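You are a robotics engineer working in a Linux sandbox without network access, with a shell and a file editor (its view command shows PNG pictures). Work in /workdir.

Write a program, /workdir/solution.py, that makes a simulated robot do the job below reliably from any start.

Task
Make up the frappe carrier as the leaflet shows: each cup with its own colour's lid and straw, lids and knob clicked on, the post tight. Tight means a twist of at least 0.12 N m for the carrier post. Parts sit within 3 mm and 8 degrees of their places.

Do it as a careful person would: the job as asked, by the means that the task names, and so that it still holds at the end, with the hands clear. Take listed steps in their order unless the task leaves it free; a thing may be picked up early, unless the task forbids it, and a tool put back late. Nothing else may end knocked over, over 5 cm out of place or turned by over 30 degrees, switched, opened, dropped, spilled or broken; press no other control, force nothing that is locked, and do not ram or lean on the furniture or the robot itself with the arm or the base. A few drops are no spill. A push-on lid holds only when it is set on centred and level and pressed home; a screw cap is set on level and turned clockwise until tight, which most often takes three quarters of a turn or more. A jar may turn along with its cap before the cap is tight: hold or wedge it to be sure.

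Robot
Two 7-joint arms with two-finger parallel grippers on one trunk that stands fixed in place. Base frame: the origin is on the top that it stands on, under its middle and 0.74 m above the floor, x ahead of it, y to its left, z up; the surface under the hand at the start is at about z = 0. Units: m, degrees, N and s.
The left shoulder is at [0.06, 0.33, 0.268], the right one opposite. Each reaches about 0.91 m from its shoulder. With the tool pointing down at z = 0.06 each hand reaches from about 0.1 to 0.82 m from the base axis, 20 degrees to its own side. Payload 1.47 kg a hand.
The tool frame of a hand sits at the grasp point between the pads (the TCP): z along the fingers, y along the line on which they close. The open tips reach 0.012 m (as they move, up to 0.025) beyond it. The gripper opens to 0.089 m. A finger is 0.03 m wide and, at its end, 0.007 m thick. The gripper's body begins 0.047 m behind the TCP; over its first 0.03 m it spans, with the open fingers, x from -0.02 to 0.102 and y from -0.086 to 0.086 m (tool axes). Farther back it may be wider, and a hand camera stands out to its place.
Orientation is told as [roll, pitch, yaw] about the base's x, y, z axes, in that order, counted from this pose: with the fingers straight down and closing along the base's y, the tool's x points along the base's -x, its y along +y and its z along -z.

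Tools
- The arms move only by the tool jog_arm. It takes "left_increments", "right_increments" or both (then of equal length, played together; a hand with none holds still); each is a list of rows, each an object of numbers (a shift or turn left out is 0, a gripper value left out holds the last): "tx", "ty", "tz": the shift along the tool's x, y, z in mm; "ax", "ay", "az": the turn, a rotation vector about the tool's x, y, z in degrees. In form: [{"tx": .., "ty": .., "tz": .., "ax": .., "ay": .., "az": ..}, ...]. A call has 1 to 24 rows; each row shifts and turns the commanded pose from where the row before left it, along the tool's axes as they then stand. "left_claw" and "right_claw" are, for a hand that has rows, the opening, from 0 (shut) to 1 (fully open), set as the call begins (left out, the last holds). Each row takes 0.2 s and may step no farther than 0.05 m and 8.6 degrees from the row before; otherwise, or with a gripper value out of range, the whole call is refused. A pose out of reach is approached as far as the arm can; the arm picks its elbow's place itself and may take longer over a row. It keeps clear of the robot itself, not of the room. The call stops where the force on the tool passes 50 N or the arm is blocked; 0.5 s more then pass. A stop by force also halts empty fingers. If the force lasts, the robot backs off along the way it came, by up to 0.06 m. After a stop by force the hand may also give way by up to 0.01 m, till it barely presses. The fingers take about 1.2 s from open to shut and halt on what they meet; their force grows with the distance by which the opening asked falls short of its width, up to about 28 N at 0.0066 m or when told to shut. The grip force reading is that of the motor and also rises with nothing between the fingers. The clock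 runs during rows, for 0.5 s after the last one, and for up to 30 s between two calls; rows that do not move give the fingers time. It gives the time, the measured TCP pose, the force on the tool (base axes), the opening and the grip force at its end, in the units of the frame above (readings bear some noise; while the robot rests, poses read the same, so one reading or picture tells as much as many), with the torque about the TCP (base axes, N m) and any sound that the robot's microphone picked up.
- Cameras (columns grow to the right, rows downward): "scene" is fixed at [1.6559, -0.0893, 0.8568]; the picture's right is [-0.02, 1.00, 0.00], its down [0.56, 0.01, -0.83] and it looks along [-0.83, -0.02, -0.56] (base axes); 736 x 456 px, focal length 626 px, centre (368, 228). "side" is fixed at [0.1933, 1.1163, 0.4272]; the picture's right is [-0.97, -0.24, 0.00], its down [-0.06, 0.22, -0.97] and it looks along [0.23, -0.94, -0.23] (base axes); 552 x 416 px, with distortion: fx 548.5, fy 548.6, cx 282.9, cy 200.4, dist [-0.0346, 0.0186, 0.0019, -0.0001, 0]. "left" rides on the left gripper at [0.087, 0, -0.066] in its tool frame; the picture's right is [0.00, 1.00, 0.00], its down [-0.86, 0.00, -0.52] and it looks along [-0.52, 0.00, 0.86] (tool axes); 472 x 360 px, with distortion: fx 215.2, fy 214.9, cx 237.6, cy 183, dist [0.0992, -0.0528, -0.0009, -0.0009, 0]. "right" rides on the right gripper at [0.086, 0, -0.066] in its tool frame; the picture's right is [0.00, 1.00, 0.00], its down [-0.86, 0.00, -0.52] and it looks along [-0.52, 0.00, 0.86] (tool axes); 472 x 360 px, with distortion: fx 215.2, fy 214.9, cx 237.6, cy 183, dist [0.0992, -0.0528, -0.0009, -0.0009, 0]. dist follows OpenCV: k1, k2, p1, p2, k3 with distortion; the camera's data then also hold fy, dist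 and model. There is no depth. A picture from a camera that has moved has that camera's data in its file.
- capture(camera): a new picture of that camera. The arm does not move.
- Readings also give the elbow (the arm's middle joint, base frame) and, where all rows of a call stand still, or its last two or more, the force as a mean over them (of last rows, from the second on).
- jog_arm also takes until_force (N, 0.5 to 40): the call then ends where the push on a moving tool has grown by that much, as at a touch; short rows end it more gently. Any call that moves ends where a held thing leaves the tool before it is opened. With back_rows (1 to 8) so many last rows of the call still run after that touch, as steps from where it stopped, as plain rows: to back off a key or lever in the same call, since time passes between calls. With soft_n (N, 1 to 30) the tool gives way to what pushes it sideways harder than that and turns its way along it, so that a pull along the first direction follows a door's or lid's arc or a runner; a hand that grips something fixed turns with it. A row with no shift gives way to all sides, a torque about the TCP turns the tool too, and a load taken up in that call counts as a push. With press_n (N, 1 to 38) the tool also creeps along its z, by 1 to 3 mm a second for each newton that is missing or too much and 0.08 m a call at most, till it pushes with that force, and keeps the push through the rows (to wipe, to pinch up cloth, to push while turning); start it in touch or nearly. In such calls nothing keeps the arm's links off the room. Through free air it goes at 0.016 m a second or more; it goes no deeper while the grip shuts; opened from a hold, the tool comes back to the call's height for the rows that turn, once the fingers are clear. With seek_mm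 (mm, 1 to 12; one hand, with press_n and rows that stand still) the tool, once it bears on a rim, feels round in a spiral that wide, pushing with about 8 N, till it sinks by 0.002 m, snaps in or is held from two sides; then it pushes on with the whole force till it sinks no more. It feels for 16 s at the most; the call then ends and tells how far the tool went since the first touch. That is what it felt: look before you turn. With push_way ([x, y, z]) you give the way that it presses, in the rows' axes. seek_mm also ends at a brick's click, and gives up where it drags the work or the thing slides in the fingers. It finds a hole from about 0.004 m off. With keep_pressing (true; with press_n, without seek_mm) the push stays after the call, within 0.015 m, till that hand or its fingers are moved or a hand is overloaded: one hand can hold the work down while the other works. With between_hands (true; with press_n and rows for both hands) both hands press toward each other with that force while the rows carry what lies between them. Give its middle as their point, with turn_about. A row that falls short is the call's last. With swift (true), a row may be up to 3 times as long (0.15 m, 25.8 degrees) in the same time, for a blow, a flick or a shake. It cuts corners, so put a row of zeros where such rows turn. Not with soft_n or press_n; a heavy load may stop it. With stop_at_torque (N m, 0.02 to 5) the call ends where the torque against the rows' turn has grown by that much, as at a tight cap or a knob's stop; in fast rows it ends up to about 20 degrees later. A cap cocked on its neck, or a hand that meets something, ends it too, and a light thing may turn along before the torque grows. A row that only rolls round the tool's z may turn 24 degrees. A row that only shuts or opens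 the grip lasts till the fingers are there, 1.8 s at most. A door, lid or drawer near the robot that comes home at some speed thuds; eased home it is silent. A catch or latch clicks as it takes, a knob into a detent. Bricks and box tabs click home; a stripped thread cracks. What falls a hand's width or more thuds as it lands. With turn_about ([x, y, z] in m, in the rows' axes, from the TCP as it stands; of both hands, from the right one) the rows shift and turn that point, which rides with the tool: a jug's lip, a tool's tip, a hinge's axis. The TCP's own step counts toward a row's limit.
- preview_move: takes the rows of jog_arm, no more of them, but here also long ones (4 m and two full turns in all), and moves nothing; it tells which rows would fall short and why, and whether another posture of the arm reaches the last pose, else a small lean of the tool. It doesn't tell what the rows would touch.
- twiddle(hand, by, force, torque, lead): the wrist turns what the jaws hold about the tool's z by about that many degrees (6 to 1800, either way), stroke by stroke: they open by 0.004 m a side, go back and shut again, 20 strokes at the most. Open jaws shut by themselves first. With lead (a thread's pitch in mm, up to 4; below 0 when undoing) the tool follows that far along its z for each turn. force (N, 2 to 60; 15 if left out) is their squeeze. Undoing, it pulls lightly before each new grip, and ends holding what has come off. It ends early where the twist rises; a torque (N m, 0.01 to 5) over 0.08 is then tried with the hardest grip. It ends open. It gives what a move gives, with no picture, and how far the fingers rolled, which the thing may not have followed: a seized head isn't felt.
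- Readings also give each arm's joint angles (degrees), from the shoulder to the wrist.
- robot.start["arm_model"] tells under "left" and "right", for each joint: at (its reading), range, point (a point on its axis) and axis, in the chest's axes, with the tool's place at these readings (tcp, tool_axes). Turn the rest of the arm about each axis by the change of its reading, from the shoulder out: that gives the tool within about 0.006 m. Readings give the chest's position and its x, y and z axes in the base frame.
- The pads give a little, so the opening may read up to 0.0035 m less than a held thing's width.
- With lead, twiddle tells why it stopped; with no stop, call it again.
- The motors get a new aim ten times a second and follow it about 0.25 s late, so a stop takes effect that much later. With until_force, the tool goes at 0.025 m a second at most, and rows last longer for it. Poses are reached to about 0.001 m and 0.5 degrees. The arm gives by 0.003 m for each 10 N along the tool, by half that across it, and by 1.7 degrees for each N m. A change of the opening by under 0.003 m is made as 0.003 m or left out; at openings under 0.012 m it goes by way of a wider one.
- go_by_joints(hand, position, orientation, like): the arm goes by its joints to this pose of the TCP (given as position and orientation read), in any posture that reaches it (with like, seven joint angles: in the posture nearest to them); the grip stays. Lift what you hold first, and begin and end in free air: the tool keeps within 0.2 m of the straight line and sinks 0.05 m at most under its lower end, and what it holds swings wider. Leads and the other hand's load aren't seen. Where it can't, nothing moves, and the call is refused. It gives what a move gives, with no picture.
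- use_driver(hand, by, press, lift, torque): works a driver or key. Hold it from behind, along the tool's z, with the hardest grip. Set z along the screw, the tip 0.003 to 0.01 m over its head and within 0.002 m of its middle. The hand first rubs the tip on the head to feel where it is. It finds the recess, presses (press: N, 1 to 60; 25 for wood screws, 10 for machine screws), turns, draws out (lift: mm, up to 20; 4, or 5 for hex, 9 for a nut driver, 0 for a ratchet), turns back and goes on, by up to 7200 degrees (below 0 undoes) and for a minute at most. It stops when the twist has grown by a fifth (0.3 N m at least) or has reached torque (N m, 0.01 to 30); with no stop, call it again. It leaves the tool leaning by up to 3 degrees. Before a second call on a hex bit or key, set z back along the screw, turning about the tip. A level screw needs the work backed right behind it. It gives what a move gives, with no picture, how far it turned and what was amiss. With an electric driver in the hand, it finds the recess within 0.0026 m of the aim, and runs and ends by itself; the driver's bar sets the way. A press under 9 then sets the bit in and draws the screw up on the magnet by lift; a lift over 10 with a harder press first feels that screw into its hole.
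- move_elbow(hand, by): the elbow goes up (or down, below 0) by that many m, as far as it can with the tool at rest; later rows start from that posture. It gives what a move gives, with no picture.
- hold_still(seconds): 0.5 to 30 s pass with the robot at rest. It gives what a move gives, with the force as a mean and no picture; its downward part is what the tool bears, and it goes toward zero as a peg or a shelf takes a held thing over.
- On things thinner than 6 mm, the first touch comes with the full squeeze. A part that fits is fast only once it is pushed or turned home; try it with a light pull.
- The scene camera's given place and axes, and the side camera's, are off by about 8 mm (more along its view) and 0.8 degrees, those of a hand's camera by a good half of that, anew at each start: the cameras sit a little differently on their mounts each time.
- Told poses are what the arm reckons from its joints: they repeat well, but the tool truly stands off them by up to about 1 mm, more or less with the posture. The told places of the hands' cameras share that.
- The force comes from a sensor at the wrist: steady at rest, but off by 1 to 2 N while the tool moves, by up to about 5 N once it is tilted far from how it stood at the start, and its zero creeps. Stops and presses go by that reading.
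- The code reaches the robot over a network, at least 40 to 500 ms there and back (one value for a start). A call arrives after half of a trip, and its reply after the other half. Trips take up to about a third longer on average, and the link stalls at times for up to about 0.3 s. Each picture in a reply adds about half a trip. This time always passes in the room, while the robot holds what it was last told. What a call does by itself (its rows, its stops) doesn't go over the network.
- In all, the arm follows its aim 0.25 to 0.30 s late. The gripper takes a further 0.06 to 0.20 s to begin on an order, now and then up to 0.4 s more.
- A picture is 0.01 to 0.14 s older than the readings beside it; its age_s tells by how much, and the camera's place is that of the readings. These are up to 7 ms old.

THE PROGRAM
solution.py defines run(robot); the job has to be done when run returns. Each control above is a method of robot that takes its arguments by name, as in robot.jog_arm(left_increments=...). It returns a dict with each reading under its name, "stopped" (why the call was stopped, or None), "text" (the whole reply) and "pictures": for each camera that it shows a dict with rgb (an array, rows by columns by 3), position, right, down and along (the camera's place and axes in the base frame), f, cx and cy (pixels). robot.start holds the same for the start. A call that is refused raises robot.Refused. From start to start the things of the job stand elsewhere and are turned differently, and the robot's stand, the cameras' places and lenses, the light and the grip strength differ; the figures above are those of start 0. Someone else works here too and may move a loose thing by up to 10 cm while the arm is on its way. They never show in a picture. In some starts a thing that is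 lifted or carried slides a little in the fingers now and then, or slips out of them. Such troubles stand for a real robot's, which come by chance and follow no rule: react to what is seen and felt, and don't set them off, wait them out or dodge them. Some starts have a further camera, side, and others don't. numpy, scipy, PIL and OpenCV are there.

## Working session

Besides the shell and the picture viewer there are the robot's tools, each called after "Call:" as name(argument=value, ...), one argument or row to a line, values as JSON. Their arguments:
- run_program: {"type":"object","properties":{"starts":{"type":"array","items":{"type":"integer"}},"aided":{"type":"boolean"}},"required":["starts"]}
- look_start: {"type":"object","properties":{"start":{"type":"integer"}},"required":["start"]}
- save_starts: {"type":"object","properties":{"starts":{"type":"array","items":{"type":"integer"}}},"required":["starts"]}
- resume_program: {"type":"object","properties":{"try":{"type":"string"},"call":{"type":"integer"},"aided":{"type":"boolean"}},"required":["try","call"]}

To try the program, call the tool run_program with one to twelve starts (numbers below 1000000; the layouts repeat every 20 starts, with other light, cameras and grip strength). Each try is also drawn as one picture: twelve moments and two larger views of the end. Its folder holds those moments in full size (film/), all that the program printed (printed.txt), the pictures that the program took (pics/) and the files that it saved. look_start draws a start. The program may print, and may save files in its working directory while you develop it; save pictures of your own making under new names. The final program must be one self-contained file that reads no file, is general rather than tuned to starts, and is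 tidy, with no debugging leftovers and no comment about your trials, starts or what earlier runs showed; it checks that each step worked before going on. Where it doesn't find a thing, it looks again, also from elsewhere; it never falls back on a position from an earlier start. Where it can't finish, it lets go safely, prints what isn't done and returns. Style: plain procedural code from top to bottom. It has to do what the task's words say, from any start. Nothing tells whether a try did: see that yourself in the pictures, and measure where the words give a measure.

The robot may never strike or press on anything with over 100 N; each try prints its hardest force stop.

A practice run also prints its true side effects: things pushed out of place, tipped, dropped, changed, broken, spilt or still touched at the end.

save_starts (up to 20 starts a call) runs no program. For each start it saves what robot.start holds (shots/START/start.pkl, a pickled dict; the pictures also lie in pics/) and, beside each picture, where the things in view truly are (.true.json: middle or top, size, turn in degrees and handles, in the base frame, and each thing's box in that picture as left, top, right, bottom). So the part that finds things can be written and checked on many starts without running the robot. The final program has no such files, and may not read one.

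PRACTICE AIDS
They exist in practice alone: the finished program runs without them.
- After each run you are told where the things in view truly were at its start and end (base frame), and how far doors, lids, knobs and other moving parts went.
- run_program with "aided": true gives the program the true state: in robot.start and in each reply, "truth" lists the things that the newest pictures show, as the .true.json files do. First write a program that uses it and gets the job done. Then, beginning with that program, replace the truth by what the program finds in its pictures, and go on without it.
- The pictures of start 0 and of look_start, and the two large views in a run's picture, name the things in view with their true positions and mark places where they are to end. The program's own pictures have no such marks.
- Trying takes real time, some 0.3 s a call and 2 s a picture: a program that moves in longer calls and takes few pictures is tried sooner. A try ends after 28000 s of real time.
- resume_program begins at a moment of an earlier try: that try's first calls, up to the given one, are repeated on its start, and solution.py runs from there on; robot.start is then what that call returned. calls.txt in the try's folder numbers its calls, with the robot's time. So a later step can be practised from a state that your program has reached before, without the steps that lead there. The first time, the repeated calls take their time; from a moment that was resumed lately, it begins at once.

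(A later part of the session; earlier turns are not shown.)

Call:
run_program(
  starts=[41,43,44,45,46,47,48,49,50,51,53,55],
  aided=true,
)

```text
start 41: the program ran to its end; ended at 2544 s after 890 calls; force stops 0; side effects: none; picture: runs/015_start41/film.png
truly, at the start (base frame, m): red frappe cup middle [0.535, -0.272, 0.058], turned 3.0 degrees; red drinking straw middle [0.2, 0.09, 0.085], turned 135.0 degrees; blue frappe cup middle [0.479, -0.344, 0.058], turned -30.0 degrees; blue drinking straw middle [0.149, 0.141, 0.085], turned 135.0 degrees; yellow frappe cup middle [0.315, -0.288, 0.026], turned 130.0 degrees; yellow drinking straw middle [0.226, 0.064, 0.085], turned 135.0 degrees; green frappe cup middle [0.574, -0.376, 0.058], turned 135.0 degrees; green drinking straw middle [0.175, 0.115, 0.085], turned 135.0 degrees; milk portion pot middle [0.276, -0.127, 0.022], turned 59.0 degrees; milk portion pot middle [0.379, 0.144, 0.022], turned -10.0 degrees; milk portion pot middle [0.194, -0.063, 0.022], turned -138.0 degrees; milk portion pot middle [0.457, 0.073, 0.022], turned 113.0 degrees; coffee tin middle [0.272, 0.124, 0.042], turned 135.0 degrees; sugar tin middle [0.325, 0.064, 0.042], turned 135.0 degrees; carrier post middle [0.23, -0.039, 0.089], turned 135.0 degrees; carrying knob middle [0.26, 0.021, 0.025], turned 57.0 degrees
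truly, at the end (base frame, m): red frappe cup middle [0.436, -0.166, 0.066], turned -109.0 degrees; red drinking straw middle [0.2, 0.09, 0.085], turned 135.0 degrees; blue frappe cup middle [0.37, -0.1, 0.066], turned 165.0 degrees; blue drinking straw middle [0.149, 0.141, 0.085], turned 135.0 degrees; yellow frappe cup middle [0.497, -0.104, 0.066], turned -135.0 degrees; yellow drinking straw middle [0.226, 0.064, 0.085], turned 135.0 degrees; green frappe cup middle [0.433, -0.04, 0.066], turned -134.0 degrees; green drinking straw middle [0.175, 0.115, 0.085], turned 135.0 degrees; milk portion pot middle [0.646, -0.291, 0.022], turned 11.0 degrees; milk portion pot middle [0.396, 0.017, 0.03], turned -51.0 degrees; milk portion pot middle [0.316, -0.062, 0.03], turned -146.0 degrees; milk portion pot middle [0.552, -0.143, 0.03], turned 112.0 degrees; coffee tin middle [0.513, -0.182, 0.05], turned 102.0 degrees; sugar tin middle [0.325, 0.064, 0.042], turned 135.0 degrees; carrier post middle [0.434, -0.102, 0.109], turned 131.0 degrees; carrying knob middle [0.434, -0.102, 0.195], turned 91.0 degrees
FAILED milk pot 3
sugar tin: the sugar tin can't be made out
sugar tin: the sugar tin can't be made out
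sugar tin: the sugar tin can't be made out
sugar tin: the sugar tin can't be made out
sugar tin: the sugar tin can't be made out
sugar tin: the sugar tin can't be made out
sugar tin: the sugar tin can't be made out
FAILED sugar tin
Stopping: dev time cap
Not done: red straw, yellow straw, green straw, blue straw

start 43: the program ran to its end; ended at 2506 s after 899 calls; force stops 0; side effects: none; picture: runs/015_start43/film.png
truly, at the start (base frame, m): red frappe cup middle [0.61, -0.281, 0.058], turned 135.0 degrees; red drinking straw middle [0.235, 0.054, 0.085], turned 135.0 degrees; blue frappe cup middle [0.496, -0.352, 0.058], turned 136.0 degrees; blue drinking straw middle [0.185, 0.105, 0.085], turned 135.0 degrees; yellow frappe cup middle [0.653, -0.356, 0.058], turned 36.0 degrees; yellow drinking straw middle [0.261, 0.029, 0.085], turned 135.0 degrees; green frappe cup middle [0.59, -0.428, 0.058], turned -140.0 degrees; green drinking straw middle [0.21, 0.08, 0.085], turned 135.0 degrees; milk portion pot middle [0.322, -0.18, 0.022], turned -127.0 degrees; milk portion pot middle [0.45, 0.057, 0.022], turned 8.0 degrees; milk portion pot middle [0.165, 0.038, 0.022], turned -24.0 degrees; milk portion pot middle [0.338, 0.236, 0.022], turned -102.0 degrees; coffee tin middle [0.33, 0.114, 0.042], turned -53.0 degrees; sugar tin middle [0.344, 0.002, 0.042], turned 48.0 degrees; carrier post middle [0.265, -0.074, 0.089], turned 135.0 degrees; carrying knob middle [0.311, -0.047, 0.025], turned -151.0 degrees
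truly, at the end (base frame, m): red frappe cup middle [0.474, -0.2, 0.066], turned 84.0 degrees; red drinking straw middle [0.473, -0.2, 0.095], turned 110.0 degrees; blue frappe cup middle [0.408, -0.134, 0.066], turned -43.0 degrees; blue drinking straw middle [0.073, -0.044, 0.004], turned 178.0 degrees; yellow frappe cup middle [0.535, -0.137, 0.066], turned 34.0 degrees; yellow drinking straw middle [0.535, -0.136, 0.095], turned -34.0 degrees; green frappe cup middle [0.472, -0.072, 0.066], turned -31.0 degrees; green drinking straw middle [0.472, -0.072, 0.095], turned -145.0 degrees; milk portion pot middle [0.51, -0.255, 0.03], turned -87.0 degrees; milk portion pot middle [0.591, -0.178, 0.03], turned 10.0 degrees; milk portion pot middle [0.353, -0.096, 0.03], turned -124.0 degrees; milk portion pot middle [0.434, -0.017, 0.03], turned -135.0 degrees; coffee tin middle [0.551, -0.217, 0.05], turned -22.0 degrees; sugar tin middle [0.393, -0.057, 0.05], turned 48.0 degrees; carrier post middle [0.472, -0.136, 0.109], turned 125.0 degrees; carrying knob middle [0.472, -0.136, 0.195], turned -166.0 degrees
blue cup: the arm was stopped: stopped in row 15 (right hand): the arm was blocked (forearm on something outside); the commanded pose is now the measured one
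blue straw: there is no way to take the blue straw
blue straw: there is no way to take the blue straw
FAILED blue straw
All parts are in place.

start 44: the program ran to its end; ended at 2221 s after 842 calls; force stops 0; side effects: frappe straw green on the floor; picture: runs/015_start44/film.png
truly, at the start (base frame, m): red frappe cup middle [0.61, -0.281, 0.058], turned 135.0 degrees; red drinking straw middle [0.235, 0.054, 0.085], turned 135.0 degrees; blue frappe cup middle [0.465, -0.406, 0.033], turned -61.0 degrees; blue drinking straw middle [0.185, 0.105, 0.085], turned 135.0 degrees; yellow frappe cup middle [0.644, -0.067, 0.058], turned 68.0 degrees; yellow drinking straw middle [0.261, 0.029, 0.085], turned 135.0 degrees; green frappe cup middle [0.624, -0.411, 0.058], turned -134.0 degrees; green drinking straw middle [0.21, 0.08, 0.085], turned 135.0 degrees; milk portion pot middle [0.47, 0.091, 0.022], turned 161.0 degrees; milk portion pot middle [0.377, 0.125, 0.022], turned 175.0 degrees; milk portion pot middle [0.138, 0.029, 0.022], turned -45.0 degrees; milk portion pot middle [0.238, 0.112, 0.022], turned 77.0 degrees; coffee tin middle [0.325, 0.069, 0.042], turned -152.0 degrees; sugar tin middle [0.307, -0.023, 0.042], turned -128.0 degrees; carrier post middle [0.265, -0.074, 0.089], turned 135.0 degrees; carrying knob middle [0.219, -0.028, 0.025], turned 135.0 degrees
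truly, at the end (base frame, m): red frappe cup middle [0.47, -0.201, 0.066], turned 45.0 degrees; red drinking straw middle [0.47, -0.201, 0.095], turned 109.0 degrees; blue frappe cup middle [0.406, -0.136, 0.066], turned -12.0 degrees; blue drinking straw middle [0.407, -0.136, 0.095], turned 177.0 degrees; yellow frappe cup middle [0.532, -0.139, 0.066], turned 8.0 degrees; yellow drinking straw middle [0.532, -0.14, 0.095], turned 87.0 degrees; green frappe cup middle [0.467, -0.074, 0.066], turned -27.0 degrees; green drinking straw middle [0.827, 0.271, -0.736], turned -56.0 degrees; milk portion pot middle [0.589, -0.177, 0.03], turned 161.0 degrees; milk portion pot middle [0.43, -0.019, 0.03], turned -178.0 degrees; milk portion pot middle [0.352, -0.097, 0.03], turned -84.0 degrees; milk portion pot middle [0.51, -0.256, 0.03], turned 64.0 degrees; coffee tin middle [0.549, -0.217, 0.05], turned 133.0 degrees; sugar tin middle [0.39, -0.058, 0.05], turned -114.0 degrees; carrier post middle [0.47, -0.137, 0.109], turned 139.0 degrees; carrying knob middle [0.47, -0.137, 0.195], turned 136.0 degrees
green straw: the green straw is nowhere to be seen
green straw: the green straw is nowhere to be seen
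green straw: the green straw is nowhere to be seen
FAILED green straw
All parts are in place.

start 45: the program ran to its end; ended at 2624 s after 968 calls; force stops 0; side effects: frappe coffee on the floor; picture: runs/015_start45/film.png
truly, at the start (base frame, m): red frappe cup middle [0.58, -0.335, 0.058], turned -125.0 degrees; red drinking straw middle [0.235, 0.054, 0.085], turned 135.0 degrees; blue frappe cup middle [0.642, -0.119, 0.058], turned -70.0 degrees; blue drinking straw middle [0.185, 0.105, 0.085], turned 135.0 degrees; yellow frappe cup middle [0.669, -0.368, 0.058], turned -170.0 degrees; yellow drinking straw middle [0.261, 0.029, 0.085], turned 135.0 degrees; green frappe cup middle [0.595, -0.438, 0.058], turned 69.0 degrees; green drinking straw middle [0.21, 0.08, 0.085], turned 135.0 degrees; milk portion pot middle [0.08, 0.141, 0.015], turned 42.0 degrees; milk portion pot middle [0.344, 0.154, 0.022], turned 121.0 degrees; milk portion pot middle [0.228, 0.156, 0.022], turned -88.0 degrees; milk portion pot middle [0.486, 0.091, 0.022], turned 137.0 degrees; coffee tin middle [0.308, 0.088, 0.042], turned 135.0 degrees; sugar tin middle [0.381, 0.042, 0.042], turned -150.0 degrees; carrier post middle [0.265, -0.074, 0.089], turned 135.0 degrees; carrying knob middle [0.199, -0.007, 0.025], turned 68.0 degrees
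truly, at the end (base frame, m): red frappe cup middle [0.471, -0.202, 0.066], turned 148.0 degrees; red drinking straw middle [0.47, -0.201, 0.095], turned -2.0 degrees; blue frappe cup middle [0.406, -0.137, 0.066], turned 111.0 degrees; blue drinking straw middle [0.185, 0.105, 0.085], turned 135.0 degrees; yellow frappe cup middle [0.534, -0.138, 0.066], turned 164.0 degrees; yellow drinking straw middle [0.534, -0.137, 0.095], turned 52.0 degrees; green frappe cup middle [0.47, -0.074, 0.066], turned 171.0 degrees; green drinking straw middle [0.47, -0.073, 0.095], turned -32.0 degrees; milk portion pot middle [0.352, -0.097, 0.03], turned 72.0 degrees; milk portion pot middle [0.431, -0.018, 0.03], turned 156.0 degrees; milk portion pot middle [0.51, -0.255, 0.03], turned 21.0 degrees; milk portion pot middle [0.589, -0.178, 0.03], turned -143.0 degrees; coffee tin middle [0.888, 0.577, -0.721], turned -108.0 degrees; sugar tin middle [0.393, -0.058, 0.05], turned -145.0 degrees; carrier post middle [0.471, -0.137, 0.109], turned 140.0 degrees; carrying knob middle [0.471, -0.137, 0.195], turned 4.0 degrees
coffee tin: the coffee tin is nowhere to be seen
coffee tin: the fingers did not close on the coffee tin
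Only 0 of 3 pictures were taken: there is no place to look from
coffee tin: the coffee tin is nowhere to be seen
FAILED coffee tin
green straw: the green straw is nowhere to be seen
Stopping: dev time cap
Not done: red cup, blue straw

start 46: the program ran to its end; ended at 3017 s after 1315 calls; force stops 0; side effects: none; picture: runs/015_start46/film.png
truly, at the start (base frame, m): red frappe cup middle [0.645, -0.246, 0.058], turned 135.0 degrees; red drinking straw middle [0.271, 0.09, 0.085], turned 135.0 degrees; blue frappe cup middle [0.482, -0.276, 0.058], turned 48.0 degrees; blue drinking straw middle [0.22, 0.141, 0.085], turned 135.0 degrees; yellow frappe cup middle [0.71, -0.291, 0.058], turned 153.0 degrees; yellow drinking straw middle [0.296, 0.064, 0.085], turned 135.0 degrees; green frappe cup middle [0.629, -0.394, 0.058], turned -179.0 degrees; green drinking straw middle [0.245, 0.115, 0.085], turned 135.0 degrees; milk portion pot middle [0.53, 0.065, 0.022], turned 64.0 degrees; milk portion pot middle [0.443, 0.114, 0.022], turned 44.0 degrees; milk portion pot middle [0.409, 0.26, 0.018], turned 163.0 degrees; milk portion pot middle [0.223, 0.05, 0.022], turned 9.0 degrees; coffee tin middle [0.33, 0.021, 0.042], turned -15.0 degrees; sugar tin middle [0.367, 0.088, 0.042], turned -160.0 degrees; carrier post middle [0.301, -0.039, 0.089], turned 135.0 degrees; carrying knob middle [0.421, 0.059, 0.025], turned -56.0 degrees
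truly, at the end (base frame, m): red frappe cup middle [0.507, -0.165, 0.066], turned 40.0 degrees; red drinking straw middle [0.507, -0.166, 0.095], turned -92.0 degrees; blue frappe cup middle [0.441, -0.1, 0.066], turned -162.0 degrees; blue drinking straw middle [0.22, 0.141, 0.085], turned 135.0 degrees; yellow frappe cup middle [0.569, -0.102, 0.066], turned -143.0 degrees; yellow drinking straw middle [0.57, -0.102, 0.095], turned -24.0 degrees; green frappe cup middle [0.503, -0.039, 0.066], turned -90.0 degrees; green drinking straw middle [0.245, 0.115, 0.085], turned 135.0 degrees; milk portion pot middle [0.625, -0.141, 0.03], turned 71.0 degrees; milk portion pot middle [0.547, -0.22, 0.03], turned 39.0 degrees; milk portion pot middle [0.466, 0.018, 0.03], turned 91.0 degrees; milk portion pot middle [0.387, -0.062, 0.03], turned -78.0 degrees; coffee tin middle [0.586, -0.182, 0.05], turned -27.0 degrees; sugar tin middle [0.426, -0.023, 0.05], turned -162.0 degrees; carrier post middle [0.506, -0.102, 0.109], turned 142.0 degrees; carrying knob middle [0.506, -0.102, 0.195], turned -50.0 degrees
red cup: the red cup is nowhere to be seen
red cup: the red cup is nowhere to be seen
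FAILED red cup
The yellow straw did not go in; trying again.
The yellow straw did not go in; trying again.
The yellow straw did not go in; trying again.
yellow straw: there is no free spot for the yellow straw
The yellow straw did not go in; trying again.
The yellow straw did not go in; trying again.
The yellow straw did not go in; trying again.
yellow straw: there is no free spot for the yellow straw
The yellow straw did not go in; trying again.
The yellow straw did not go in; trying again.
The yellow straw did not go in; trying again.
yellow straw: there is no free spot for the yellow straw
The yellow straw did not go in; trying again.
The yellow straw did not go in; trying again.
The yellow straw did not go in; trying again.
yellow straw: there is no free spot for the yellow straw
The yellow straw did not go in; trying again.
The yellow straw did not go in; trying again.
The yellow straw did not go in; trying again.
yellow straw: there is no free spot for the yellow straw
The yellow straw did not go in; trying again.
The yellow straw did not go in; trying again.
The yellow straw did not go in; trying again.
yellow straw: there is no free spot for the yellow straw
FAILED yellow straw
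Stopping: dev time cap
Not done: green straw, blue straw

start 47: the program ran to its end; ended at 2502 s after 983 calls; force stops 0; side effects: frappe cup green on the floor; frappe lid green on the floor; frappe straw green on the floor; picture: runs/015_start47/film.png
truly, at the start (base frame, m): red frappe cup middle [0.645, -0.246, 0.058], turned 135.0 degrees; red drinking straw middle [0.271, 0.09, 0.085], turned 135.0 degrees; blue frappe cup middle [0.467, -0.265, 0.058], turned 29.0 degrees; blue drinking straw middle [0.22, 0.141, 0.085], turned 135.0 degrees; yellow frappe cup middle [0.534, -0.317, 0.058], turned -36.0 degrees; yellow drinking straw middle [0.296, 0.064, 0.085], turned 135.0 degrees; green frappe cup middle [0.712, -0.293, 0.058], turned -51.0 degrees; green drinking straw middle [0.245, 0.115, 0.085], turned 135.0 degrees; milk portion pot middle [0.248, -0.09, 0.015], turned -44.0 degrees; milk portion pot middle [0.346, 0.211, 0.022], turned -79.0 degrees; milk portion pot middle [0.56, 0.061, 0.022], turned -46.0 degrees; milk portion pot middle [0.257, 0.191, 0.022], turned -118.0 degrees; coffee tin middle [0.336, 0.096, 0.042], turned -113.0 degrees; sugar tin middle [0.317, 0.009, 0.042], turned -150.0 degrees; carrier post middle [0.301, -0.039, 0.089], turned 135.0 degrees; carrying knob middle [0.245, -0.002, 0.025], turned -135.0 degrees
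truly, at the end (base frame, m): red frappe cup middle [0.505, -0.167, 0.066], turned 49.0 degrees; red drinking straw middle [0.505, -0.166, 0.095], turned 58.0 degrees; blue frappe cup middle [0.439, -0.1, 0.066], turned 166.0 degrees; blue drinking straw middle [0.438, -0.1, 0.095], turned -89.0 degrees; yellow frappe cup middle [0.567, -0.104, 0.066], turned -38.0 degrees; yellow drinking straw middle [0.568, -0.104, 0.095], turned -27.0 degrees; green frappe cup middle [1.273, 0.321, -0.713], turned 110.0 degrees; green drinking straw middle [1.964, 0.533, -0.736], turned 112.0 degrees; milk portion pot middle [0.543, -0.221, 0.03], turned -109.0 degrees; milk portion pot middle [0.464, 0.017, 0.03], turned -80.0 degrees; milk portion pot middle [0.622, -0.143, 0.03], turned 72.0 degrees; milk portion pot middle [0.385, -0.061, 0.03], turned -153.0 degrees; coffee tin middle [0.582, -0.182, 0.05], turned 175.0 degrees; sugar tin middle [0.425, -0.022, 0.05], turned -84.0 degrees; carrier post middle [0.504, -0.102, 0.109], turned 140.0 degrees; carrying knob middle [0.504, -0.102, 0.195], turned -134.0 degrees
The red straw did not go in; trying again.
The red straw did not go in; trying again.
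The red straw did not go in; trying again.
yellow straw: the arm was stopped: it fell short
yellow straw: the arm was stopped: it fell short
yellow straw: the arm was stopped: it fell short
yellow straw: the arm was stopped: it fell short
yellow straw: the arm was stopped: it fell short
yellow straw: the arm was stopped: it fell short
FAILED yellow straw
All parts are in place.

start 48: the program ran to its end; ended at 2374 s after 794 calls; force stops 0; side effects: none; picture: runs/015_start48/film.png
truly, at the start (base frame, m): red frappe cup middle [0.65, -0.34, 0.058], turned 154.0 degrees; red drinking straw middle [0.235, 0.054, 0.085], turned 135.0 degrees; blue frappe cup middle [0.501, -0.364, 0.058], turned 94.0 degrees; blue drinking straw middle [0.185, 0.105, 0.085], turned 135.0 degrees; yellow frappe cup middle [0.38, -0.34, 0.026], turned 141.0 degrees; yellow drinking straw middle [0.261, 0.029, 0.085], turned 135.0 degrees; green frappe cup middle [0.61, -0.411, 0.058], turned 135.0 degrees; green drinking straw middle [0.21, 0.08, 0.085], turned 135.0 degrees; milk portion pot middle [0.577, -0.006, 0.022], turned -63.0 degrees; milk portion pot middle [0.146, 0.029, 0.022], turned -32.0 degrees; milk portion pot middle [0.42, 0.078, 0.022], turned 153.0 degrees; milk portion pot middle [0.317, 0.161, 0.022], turned 74.0 degrees; coffee tin middle [0.308, 0.088, 0.042], turned 135.0 degrees; sugar tin middle [0.333, 0.023, 0.042], turned 0.0 degrees; carrier post middle [0.265, -0.074, 0.089], turned 135.0 degrees; carrying knob middle [0.209, 0.004, 0.025], turned -40.0 degrees
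truly, at the end (base frame, m): red frappe cup middle [0.469, -0.201, 0.066], turned 101.0 degrees; red drinking straw middle [0.469, -0.201, 0.095], turned 105.0 degrees; blue frappe cup middle [0.407, -0.134, 0.066], turned -119.0 degrees; blue drinking straw middle [0.407, -0.135, 0.095], turned 78.0 degrees; yellow frappe cup middle [0.533, -0.139, 0.066], turned -44.0 degrees; yellow drinking straw middle [0.534, -0.139, 0.095], turned 90.0 degrees; green frappe cup middle [0.469, -0.075, 0.066], turned -129.0 degrees; green drinking straw middle [0.469, -0.074, 0.095], turned 114.0 degrees; milk portion pot middle [0.588, -0.179, 0.03], turned -58.0 degrees; milk portion pot middle [0.352, -0.095, 0.03], turned -66.0 degrees; milk portion pot middle [0.432, -0.018, 0.03], turned -56.0 degrees; milk portion pot middle [0.508, -0.256, 0.03], turned 63.0 degrees; coffee tin middle [0.548, -0.218, 0.05], turned 118.0 degrees; sugar tin middle [0.392, -0.057, 0.05], turned 19.0 degrees; carrier post middle [0.47, -0.137, 0.109], turned 140.0 degrees; carrying knob middle [0.47, -0.137, 0.195], turned -113.0 degrees
All parts are in place.

start 49: the program ran to its end; ended at 1963 s after 719 calls; force stops 0; side effects: none; picture: runs/015_start49/film.png
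truly, at the start (base frame, m): red frappe cup middle [0.603, -0.061, 0.058], turned -179.0 degrees; red drinking straw middle [0.2, 0.09, 0.085], turned 135.0 degrees; blue frappe cup middle [0.471, -0.331, 0.058], turned 30.0 degrees; blue drinking straw middle [0.149, 0.141, 0.085], turned 135.0 degrees; yellow frappe cup middle [0.381, -0.25, 0.058], turned 131.0 degrees; yellow drinking straw middle [0.226, 0.064, 0.085], turned 135.0 degrees; green frappe cup middle [0.574, -0.376, 0.058], turned 135.0 degrees; green drinking straw middle [0.175, 0.115, 0.085], turned 135.0 degrees; milk portion pot middle [0.183, 0.185, 0.022], turned -114.0 degrees; milk portion pot middle [0.071, 0.116, 0.022], turned -98.0 degrees; milk portion pot middle [0.513, 0.057, 0.022], turned -154.0 degrees; milk portion pot middle [0.111, 0.042, 0.022], turned -81.0 degrees; coffee tin middle [0.272, 0.124, 0.042], turned 135.0 degrees; sugar tin middle [0.354, 0.067, 0.042], turned 63.0 degrees; carrier post middle [0.23, -0.039, 0.089], turned 135.0 degrees; carrying knob middle [0.253, 0.023, 0.025], turned 74.0 degrees
truly, at the end (base frame, m): red frappe cup middle [0.435, -0.167, 0.066], turned 61.0 degrees; red drinking straw middle [0.434, -0.167, 0.095], turned 100.0 degrees; blue frappe cup middle [0.371, -0.1, 0.066], turned 172.0 degrees; blue drinking straw middle [0.372, -0.1, 0.095], turned 89.0 degrees; yellow frappe cup middle [0.499, -0.103, 0.066], turned 118.0 degrees; yellow drinking straw middle [0.5, -0.103, 0.095], turned 103.0 degrees; green frappe cup middle [0.432, -0.04, 0.066], turned -149.0 degrees; green drinking straw middle [0.432, -0.039, 0.095], turned 126.0 degrees; milk portion pot middle [0.395, 0.016, 0.03], turned -173.0 degrees; milk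 portion pot middle [0.316, -0.062, 0.03], turned -100.0 degrees; milk portion pot middle [0.554, -0.143, 0.03], turned 94.0 degrees; milk portion pot middle [0.473, -0.221, 0.03], turned -11.0 degrees; coffee tin middle [0.514, -0.182, 0.05], turned 126.0 degrees; sugar tin middle [0.356, -0.023, 0.05], turned 70.0 degrees; carrier post middle [0.435, -0.102, 0.109], turned 133.0 degrees; carrying knob middle [0.435, -0.102, 0.195], turned 102.0 degrees
green lid: the arm was stopped: stopped in row 17 (right hand): the arm was blocked (upper arm on something outside); the commanded pose is now the measured one
All parts are in place.

start 50: the program ran to its end; ended at 2316 s after 853 calls; force stops 0; side effects: none; picture: runs/015_start50/film.png
truly, at the start (base frame, m): red frappe cup middle [0.653, -0.293, 0.058], turned -127.0 degrees; red drinking straw middle [0.2, 0.09, 0.085], turned 135.0 degrees; blue frappe cup middle [0.528, -0.307, 0.058], turned 55.0 degrees; blue drinking straw middle [0.149, 0.141, 0.085], turned 135.0 degrees; yellow frappe cup middle [0.341, -0.317, 0.026], turned 136.0 degrees; yellow drinking straw middle [0.226, 0.064, 0.085], turned 135.0 degrees; green frappe cup middle [0.491, -0.457, 0.026], turned 137.0 degrees; green drinking straw middle [0.175, 0.115, 0.085], turned 135.0 degrees; milk portion pot middle [0.313, -0.172, 0.022], turned -150.0 degrees; milk portion pot middle [0.257, 0.244, 0.022], turned -151.0 degrees; milk portion pot middle [0.346, 0.158, 0.022], turned 99.0 degrees; milk portion pot middle [0.105, 0.047, 0.022], turned -139.0 degrees; coffee tin middle [0.259, 0.095, 0.042], turned 109.0 degrees; sugar tin middle [0.28, 0.021, 0.042], turned -134.0 degrees; carrier post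 middle [0.23, -0.039, 0.089], turned 135.0 degrees; carrying knob middle [0.185, -0.003, 0.025], turned 3.0 degrees
truly, at the end (base frame, m): red frappe cup middle [0.434, -0.166, 0.066], turned 160.0 degrees; red drinking straw middle [0.2, 0.09, 0.085], turned 135.0 degrees; blue frappe cup middle [0.37, -0.1, 0.066], turned 0.0 degrees; blue drinking straw middle [0.37, -0.101, 0.095], turned -152.0 degrees; yellow frappe cup middle [0.499, -0.105, 0.066], turned -151.0 degrees; yellow drinking straw middle [0.499, -0.105, 0.095], turned 56.0 degrees; green frappe cup middle [0.434, -0.039, 0.066], turned -128.0 degrees; green drinking straw middle [0.434, -0.039, 0.095], turned 124.0 degrees; milk portion pot middle [0.472, -0.223, 0.03], turned 7.0 degrees; milk portion pot middle [0.396, 0.016, 0.03], turned -155.0 degrees; milk portion pot middle [0.552, -0.144, 0.03], turned 101.0 degrees; milk portion pot middle [0.316, -0.061, 0.03], turned -42.0 degrees; coffee tin middle [0.513, -0.183, 0.05], turned 104.0 degrees; sugar tin middle [0.356, -0.023, 0.05], turned -157.0 degrees; carrier post middle [0.434, -0.103, 0.109], turned 133.0 degrees; carrying knob middle [0.434, -0.103, 0.195], turned 15.0 degrees
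FAILED red lid
FAILED red straw
All parts are in place.

start 51: the program ran to its end; ended at 1878 s after 690 calls; force stops 0; side effects: none; picture: runs/015_start51/film.png
truly, at the start (base frame, m): red frappe cup middle [0.61, -0.281, 0.058], turned 135.0 degrees; red drinking straw middle [0.235, 0.054, 0.085], turned 135.0 degrees; blue frappe cup middle [0.444, -0.301, 0.058], turned 84.0 degrees; blue drinking straw middle [0.185, 0.105, 0.085], turned 135.0 degrees; yellow frappe cup middle [0.665, -0.353, 0.058], turned -113.0 degrees; yellow drinking straw middle [0.261, 0.029, 0.085], turned 135.0 degrees; green frappe cup middle [0.598, -0.416, 0.058], turned 102.0 degrees; green drinking straw middle [0.21, 0.08, 0.085], turned 135.0 degrees; milk portion pot middle [0.302, -0.162, 0.022], turned -155.0 degrees; milk portion pot middle [0.233, 0.115, 0.022], turned 163.0 degrees; milk portion pot middle [0.114, 0.111, 0.022], turned -123.0 degrees; milk portion pot middle [0.41, 0.085, 0.022], turned 0.0 degrees; coffee tin middle [0.339, 0.057, 0.042], turned 164.0 degrees; sugar tin middle [0.219, -0.043, 0.042], turned 88.0 degrees; carrier post middle [0.265, -0.074, 0.089], turned 135.0 degrees; carrying knob middle [0.305, -0.007, 0.025], turned 75.0 degrees
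truly, at the end (base frame, m): red frappe cup middle [0.47, -0.199, 0.066], turned 38.0 degrees; red drinking straw middle [0.471, -0.199, 0.095], turned 108.0 degrees; blue frappe cup middle [0.406, -0.134, 0.066], turned 15.0 degrees; blue drinking straw middle [0.406, -0.135, 0.095], turned 96.0 degrees; yellow frappe cup middle [0.534, -0.139, 0.066], turned -122.0 degrees; yellow drinking straw middle [0.261, 0.029, 0.085], turned 135.0 degrees; green frappe cup middle [0.468, -0.073, 0.066], turned -154.0 degrees; green drinking straw middle [0.469, -0.073, 0.095], turned 110.0 degrees; milk portion pot middle [0.509, -0.255, 0.03], turned -161.0 degrees; milk portion pot middle [0.43, -0.017, 0.03], turned 167.0 degrees; milk portion pot middle [0.35, -0.096, 0.03], turned -179.0 degrees; milk portion pot middle [0.588, -0.176, 0.03], turned -42.0 degrees; coffee tin middle [0.548, -0.216, 0.05], turned -55.0 degrees; sugar tin middle [0.39, -0.057, 0.05], turned 94.0 degrees; carrier post middle [0.47, -0.137, 0.109], turned 138.0 degrees; carrying knob middle [0.47, -0.137, 0.195], turned 111.0 degrees
yellow lid: the yellow lid can't be made out
FAILED yellow lid
FAILED yellow straw
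All parts are in place.

start 53: the program ran to its end; ended at 2477 s after 869 calls; force stops 0; side effects: none; picture: runs/015_start53/film.png
truly, at the start (base frame, m): red frappe cup middle [0.645, -0.246, 0.058], turned 135.0 degrees; red drinking straw middle [0.271, 0.09, 0.085], turned 135.0 degrees; blue frappe cup middle [0.474, -0.348, 0.047], turned -68.0 degrees; blue drinking straw middle [0.22, 0.141, 0.085], turned 135.0 degrees; yellow frappe cup middle [0.71, -0.311, 0.058], turned 135.0 degrees; yellow drinking straw middle [0.296, 0.064, 0.085], turned 135.0 degrees; green frappe cup middle [0.566, -0.436, 0.05], turned 126.0 degrees; green drinking straw middle [0.245, 0.115, 0.085], turned 135.0 degrees; milk portion pot middle [0.529, 0.092, 0.022], turned -179.0 degrees; milk portion pot middle [0.296, 0.134, 0.022], turned -116.0 degrees; milk portion pot middle [0.35, 0.321, 0.018], turned -63.0 degrees; milk portion pot middle [0.246, 0.168, 0.022], turned 125.0 degrees; coffee tin middle [0.246, 0.0, 0.042], turned 4.0 degrees; sugar tin middle [0.437, 0.093, 0.042], turned -114.0 degrees; carrier post middle [0.301, -0.039, 0.089], turned 135.0 degrees; carrying knob middle [0.343, 0.018, 0.025], turned -129.0 degrees
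truly, at the end (base frame, m): red frappe cup middle [0.506, -0.166, 0.066], turned 51.0 degrees; red drinking straw middle [0.506, -0.167, 0.095], turned 103.0 degrees; blue frappe cup middle [0.442, -0.1, 0.066], turned 29.0 degrees; blue drinking straw middle [0.443, -0.101, 0.095], turned 2.0 degrees; yellow frappe cup middle [0.568, -0.103, 0.066], turned 68.0 degrees; yellow drinking straw middle [0.296, 0.064, 0.085], turned 135.0 degrees; green frappe cup middle [0.505, -0.038, 0.066], turned -147.0 degrees; green drinking straw middle [0.505, -0.038, 0.095], turned 118.0 degrees; milk portion pot middle [0.625, -0.143, 0.03], turned 174.0 degrees; milk portion pot middle [0.545, -0.222, 0.03], turned -141.0 degrees; milk portion pot middle [0.467, 0.017, 0.03], turned -156.0 degrees; milk portion pot middle [0.387, -0.063, 0.03], turned 124.0 degrees; coffee tin middle [0.584, -0.183, 0.05], turned 120.0 degrees; sugar tin middle [0.437, 0.093, 0.042], turned -114.0 degrees; carrier post middle [0.505, -0.103, 0.109], turned 126.0 degrees; carrying knob middle [0.505, -0.103, 0.195], turned -114.0 degrees
sugar tin: the sugar tin can't be made out
sugar tin: the sugar tin can't be made out
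sugar tin: the sugar tin can't be made out
sugar tin: the sugar tin can't be made out
sugar tin: the sugar tin can't be made out
sugar tin: the sugar tin can't be made out
sugar tin: the sugar tin can't be made out
FAILED sugar tin
green cup: the arm was stopped: it fell short
yellow lid: there is no way to take the yellow lid
yellow lid: there is no way to take the yellow lid
FAILED yellow lid
red straw: there is no way to take the red straw
FAILED yellow straw
All parts are in place.

start 55: the program ran to its end; ended at 2068 s after 785 calls; force stops 0; side effects: none; picture: runs/015_start55/film.png
truly, at the start (base frame, m): red frappe cup middle [0.701, -0.173, 0.058], turned 155.0 degrees; red drinking straw middle [0.271, 0.09, 0.085], turned 135.0 degrees; blue frappe cup middle [0.471, -0.344, 0.025], turned 137.0 degrees; blue drinking straw middle [0.22, 0.141, 0.085], turned 135.0 degrees; yellow frappe cup middle [0.697, -0.294, 0.058], turned 133.0 degrees; yellow drinking straw middle [0.296, 0.064, 0.085], turned 135.0 degrees; green frappe cup middle [0.605, -0.378, 0.058], turned -94.0 degrees; green drinking straw middle [0.245, 0.115, 0.085], turned 135.0 degrees; milk portion pot middle [0.508, 0.16, 0.018], turned 61.0 degrees; milk portion pot middle [0.453, 0.125, 0.022], turned 105.0 degrees; milk portion pot middle [0.209, 0.086, 0.022], turned -168.0 degrees; milk portion pot middle [0.359, 0.31, 0.018], turned 14.0 degrees; coffee tin middle [0.343, 0.124, 0.042], turned 135.0 degrees; sugar tin middle [0.323, 0.029, 0.042], turned -35.0 degrees; carrier post middle [0.301, -0.039, 0.089], turned 135.0 degrees; carrying knob middle [0.394, 0.09, 0.025], turned 58.0 degrees
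truly, at the end (base frame, m): red frappe cup middle [0.506, -0.166, 0.066], turned -23.0 degrees; red drinking straw middle [0.506, -0.166, 0.095], turned 159.0 degrees; blue frappe cup middle [0.441, -0.101, 0.066], turned 171.0 degrees; blue drinking straw middle [0.441, -0.101, 0.095], turned -83.0 degrees; yellow frappe cup middle [0.568, -0.104, 0.066], turned -175.0 degrees; yellow drinking straw middle [0.567, -0.103, 0.095], turned 178.0 degrees; green frappe cup middle [0.503, -0.039, 0.066], turned -6.0 degrees; green drinking straw middle [0.504, -0.038, 0.095], turned 107.0 degrees; milk portion pot middle [0.624, -0.142, 0.03], turned -56.0 degrees; milk portion pot middle [0.546, -0.221, 0.03], turned 98.0 degrees; milk portion pot middle [0.386, -0.063, 0.03], turned 86.0 degrees; milk portion pot middle [0.466, 0.016, 0.03], turned -62.0 degrees; coffee tin middle [0.586, -0.181, 0.05], turned 127.0 degrees; sugar tin middle [0.427, -0.023, 0.05], turned 22.0 degrees; carrier post middle [0.505, -0.102, 0.109], turned 141.0 degrees; carrying knob middle [0.505, -0.102, 0.195], turned 67.0 degrees
red cup: the red cup is nowhere to be seen
red cup: the red cup is nowhere to be seen
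FAILED red cup
All parts are in place.
```

```bash
cd /workdir; ls runs | tail -15; cat K; cat L; wc -l src/*.py
```

```text
014_start30
014_start31
014_start42
015_start41
015_start43
015_start44
015_start45
015_start46
015_start47
015_start48
015_start49
015_start50
015_start51
015_start53
015_start55
#!/bin/bash
# K run from to : only results
W=400 ./L $1 $2 $3 | grep -v "look_at\|> j\|> move\|> go_by\| = measure_carrier\|= recover\|= line_up\|= put_in\|= seek\|= give_up\|^[0-9 .]*\(study\|take\|recover\|line_up\|put_in\|lower\|feel_for_seat\|seek\|give_up\) \?[a-z 0-9]*$\|= take None\|= lower\|= set_down" | sed -e 's/ cpu .*//; s/^ *\([0-9]*\) [0-9.]* /\1 /; s/milk //g; s/\(0\.[0-9][0-9][0-9]\)[0-9]/\1/g; s/measure_/m_/; s/ \]/]/g; s/\[ /[/g' | cut -c1-${W:-170}
#!/bin/bash
# L run from to : compact log
awk -v a=${2:-0} -v b=${3:-99999} '$1+0>=a && $1+0<=b' /workdir/runs/$1/log.txt | grep -v "= adopt\|= find" | sed -e 's/(right hand)//; s/; the commanded.*//; s/the force on the tool //; s/changed by as much as was asked/touch/; s/stopped in //; s/right_claw/claw/; s/jog_arm/j/; s/until_force/uf/; s/true tilt/tt/; s/, /,/g; s/  */ /g; s/ q \[[^]]*\]//' | cut -c1-${W:-190}
  269 src/a_kit.py
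  343 src/b_see.py
  351 src/c_arm.py
  346 src/d_look.py
  511 src/e_job.py
 1820 total
```

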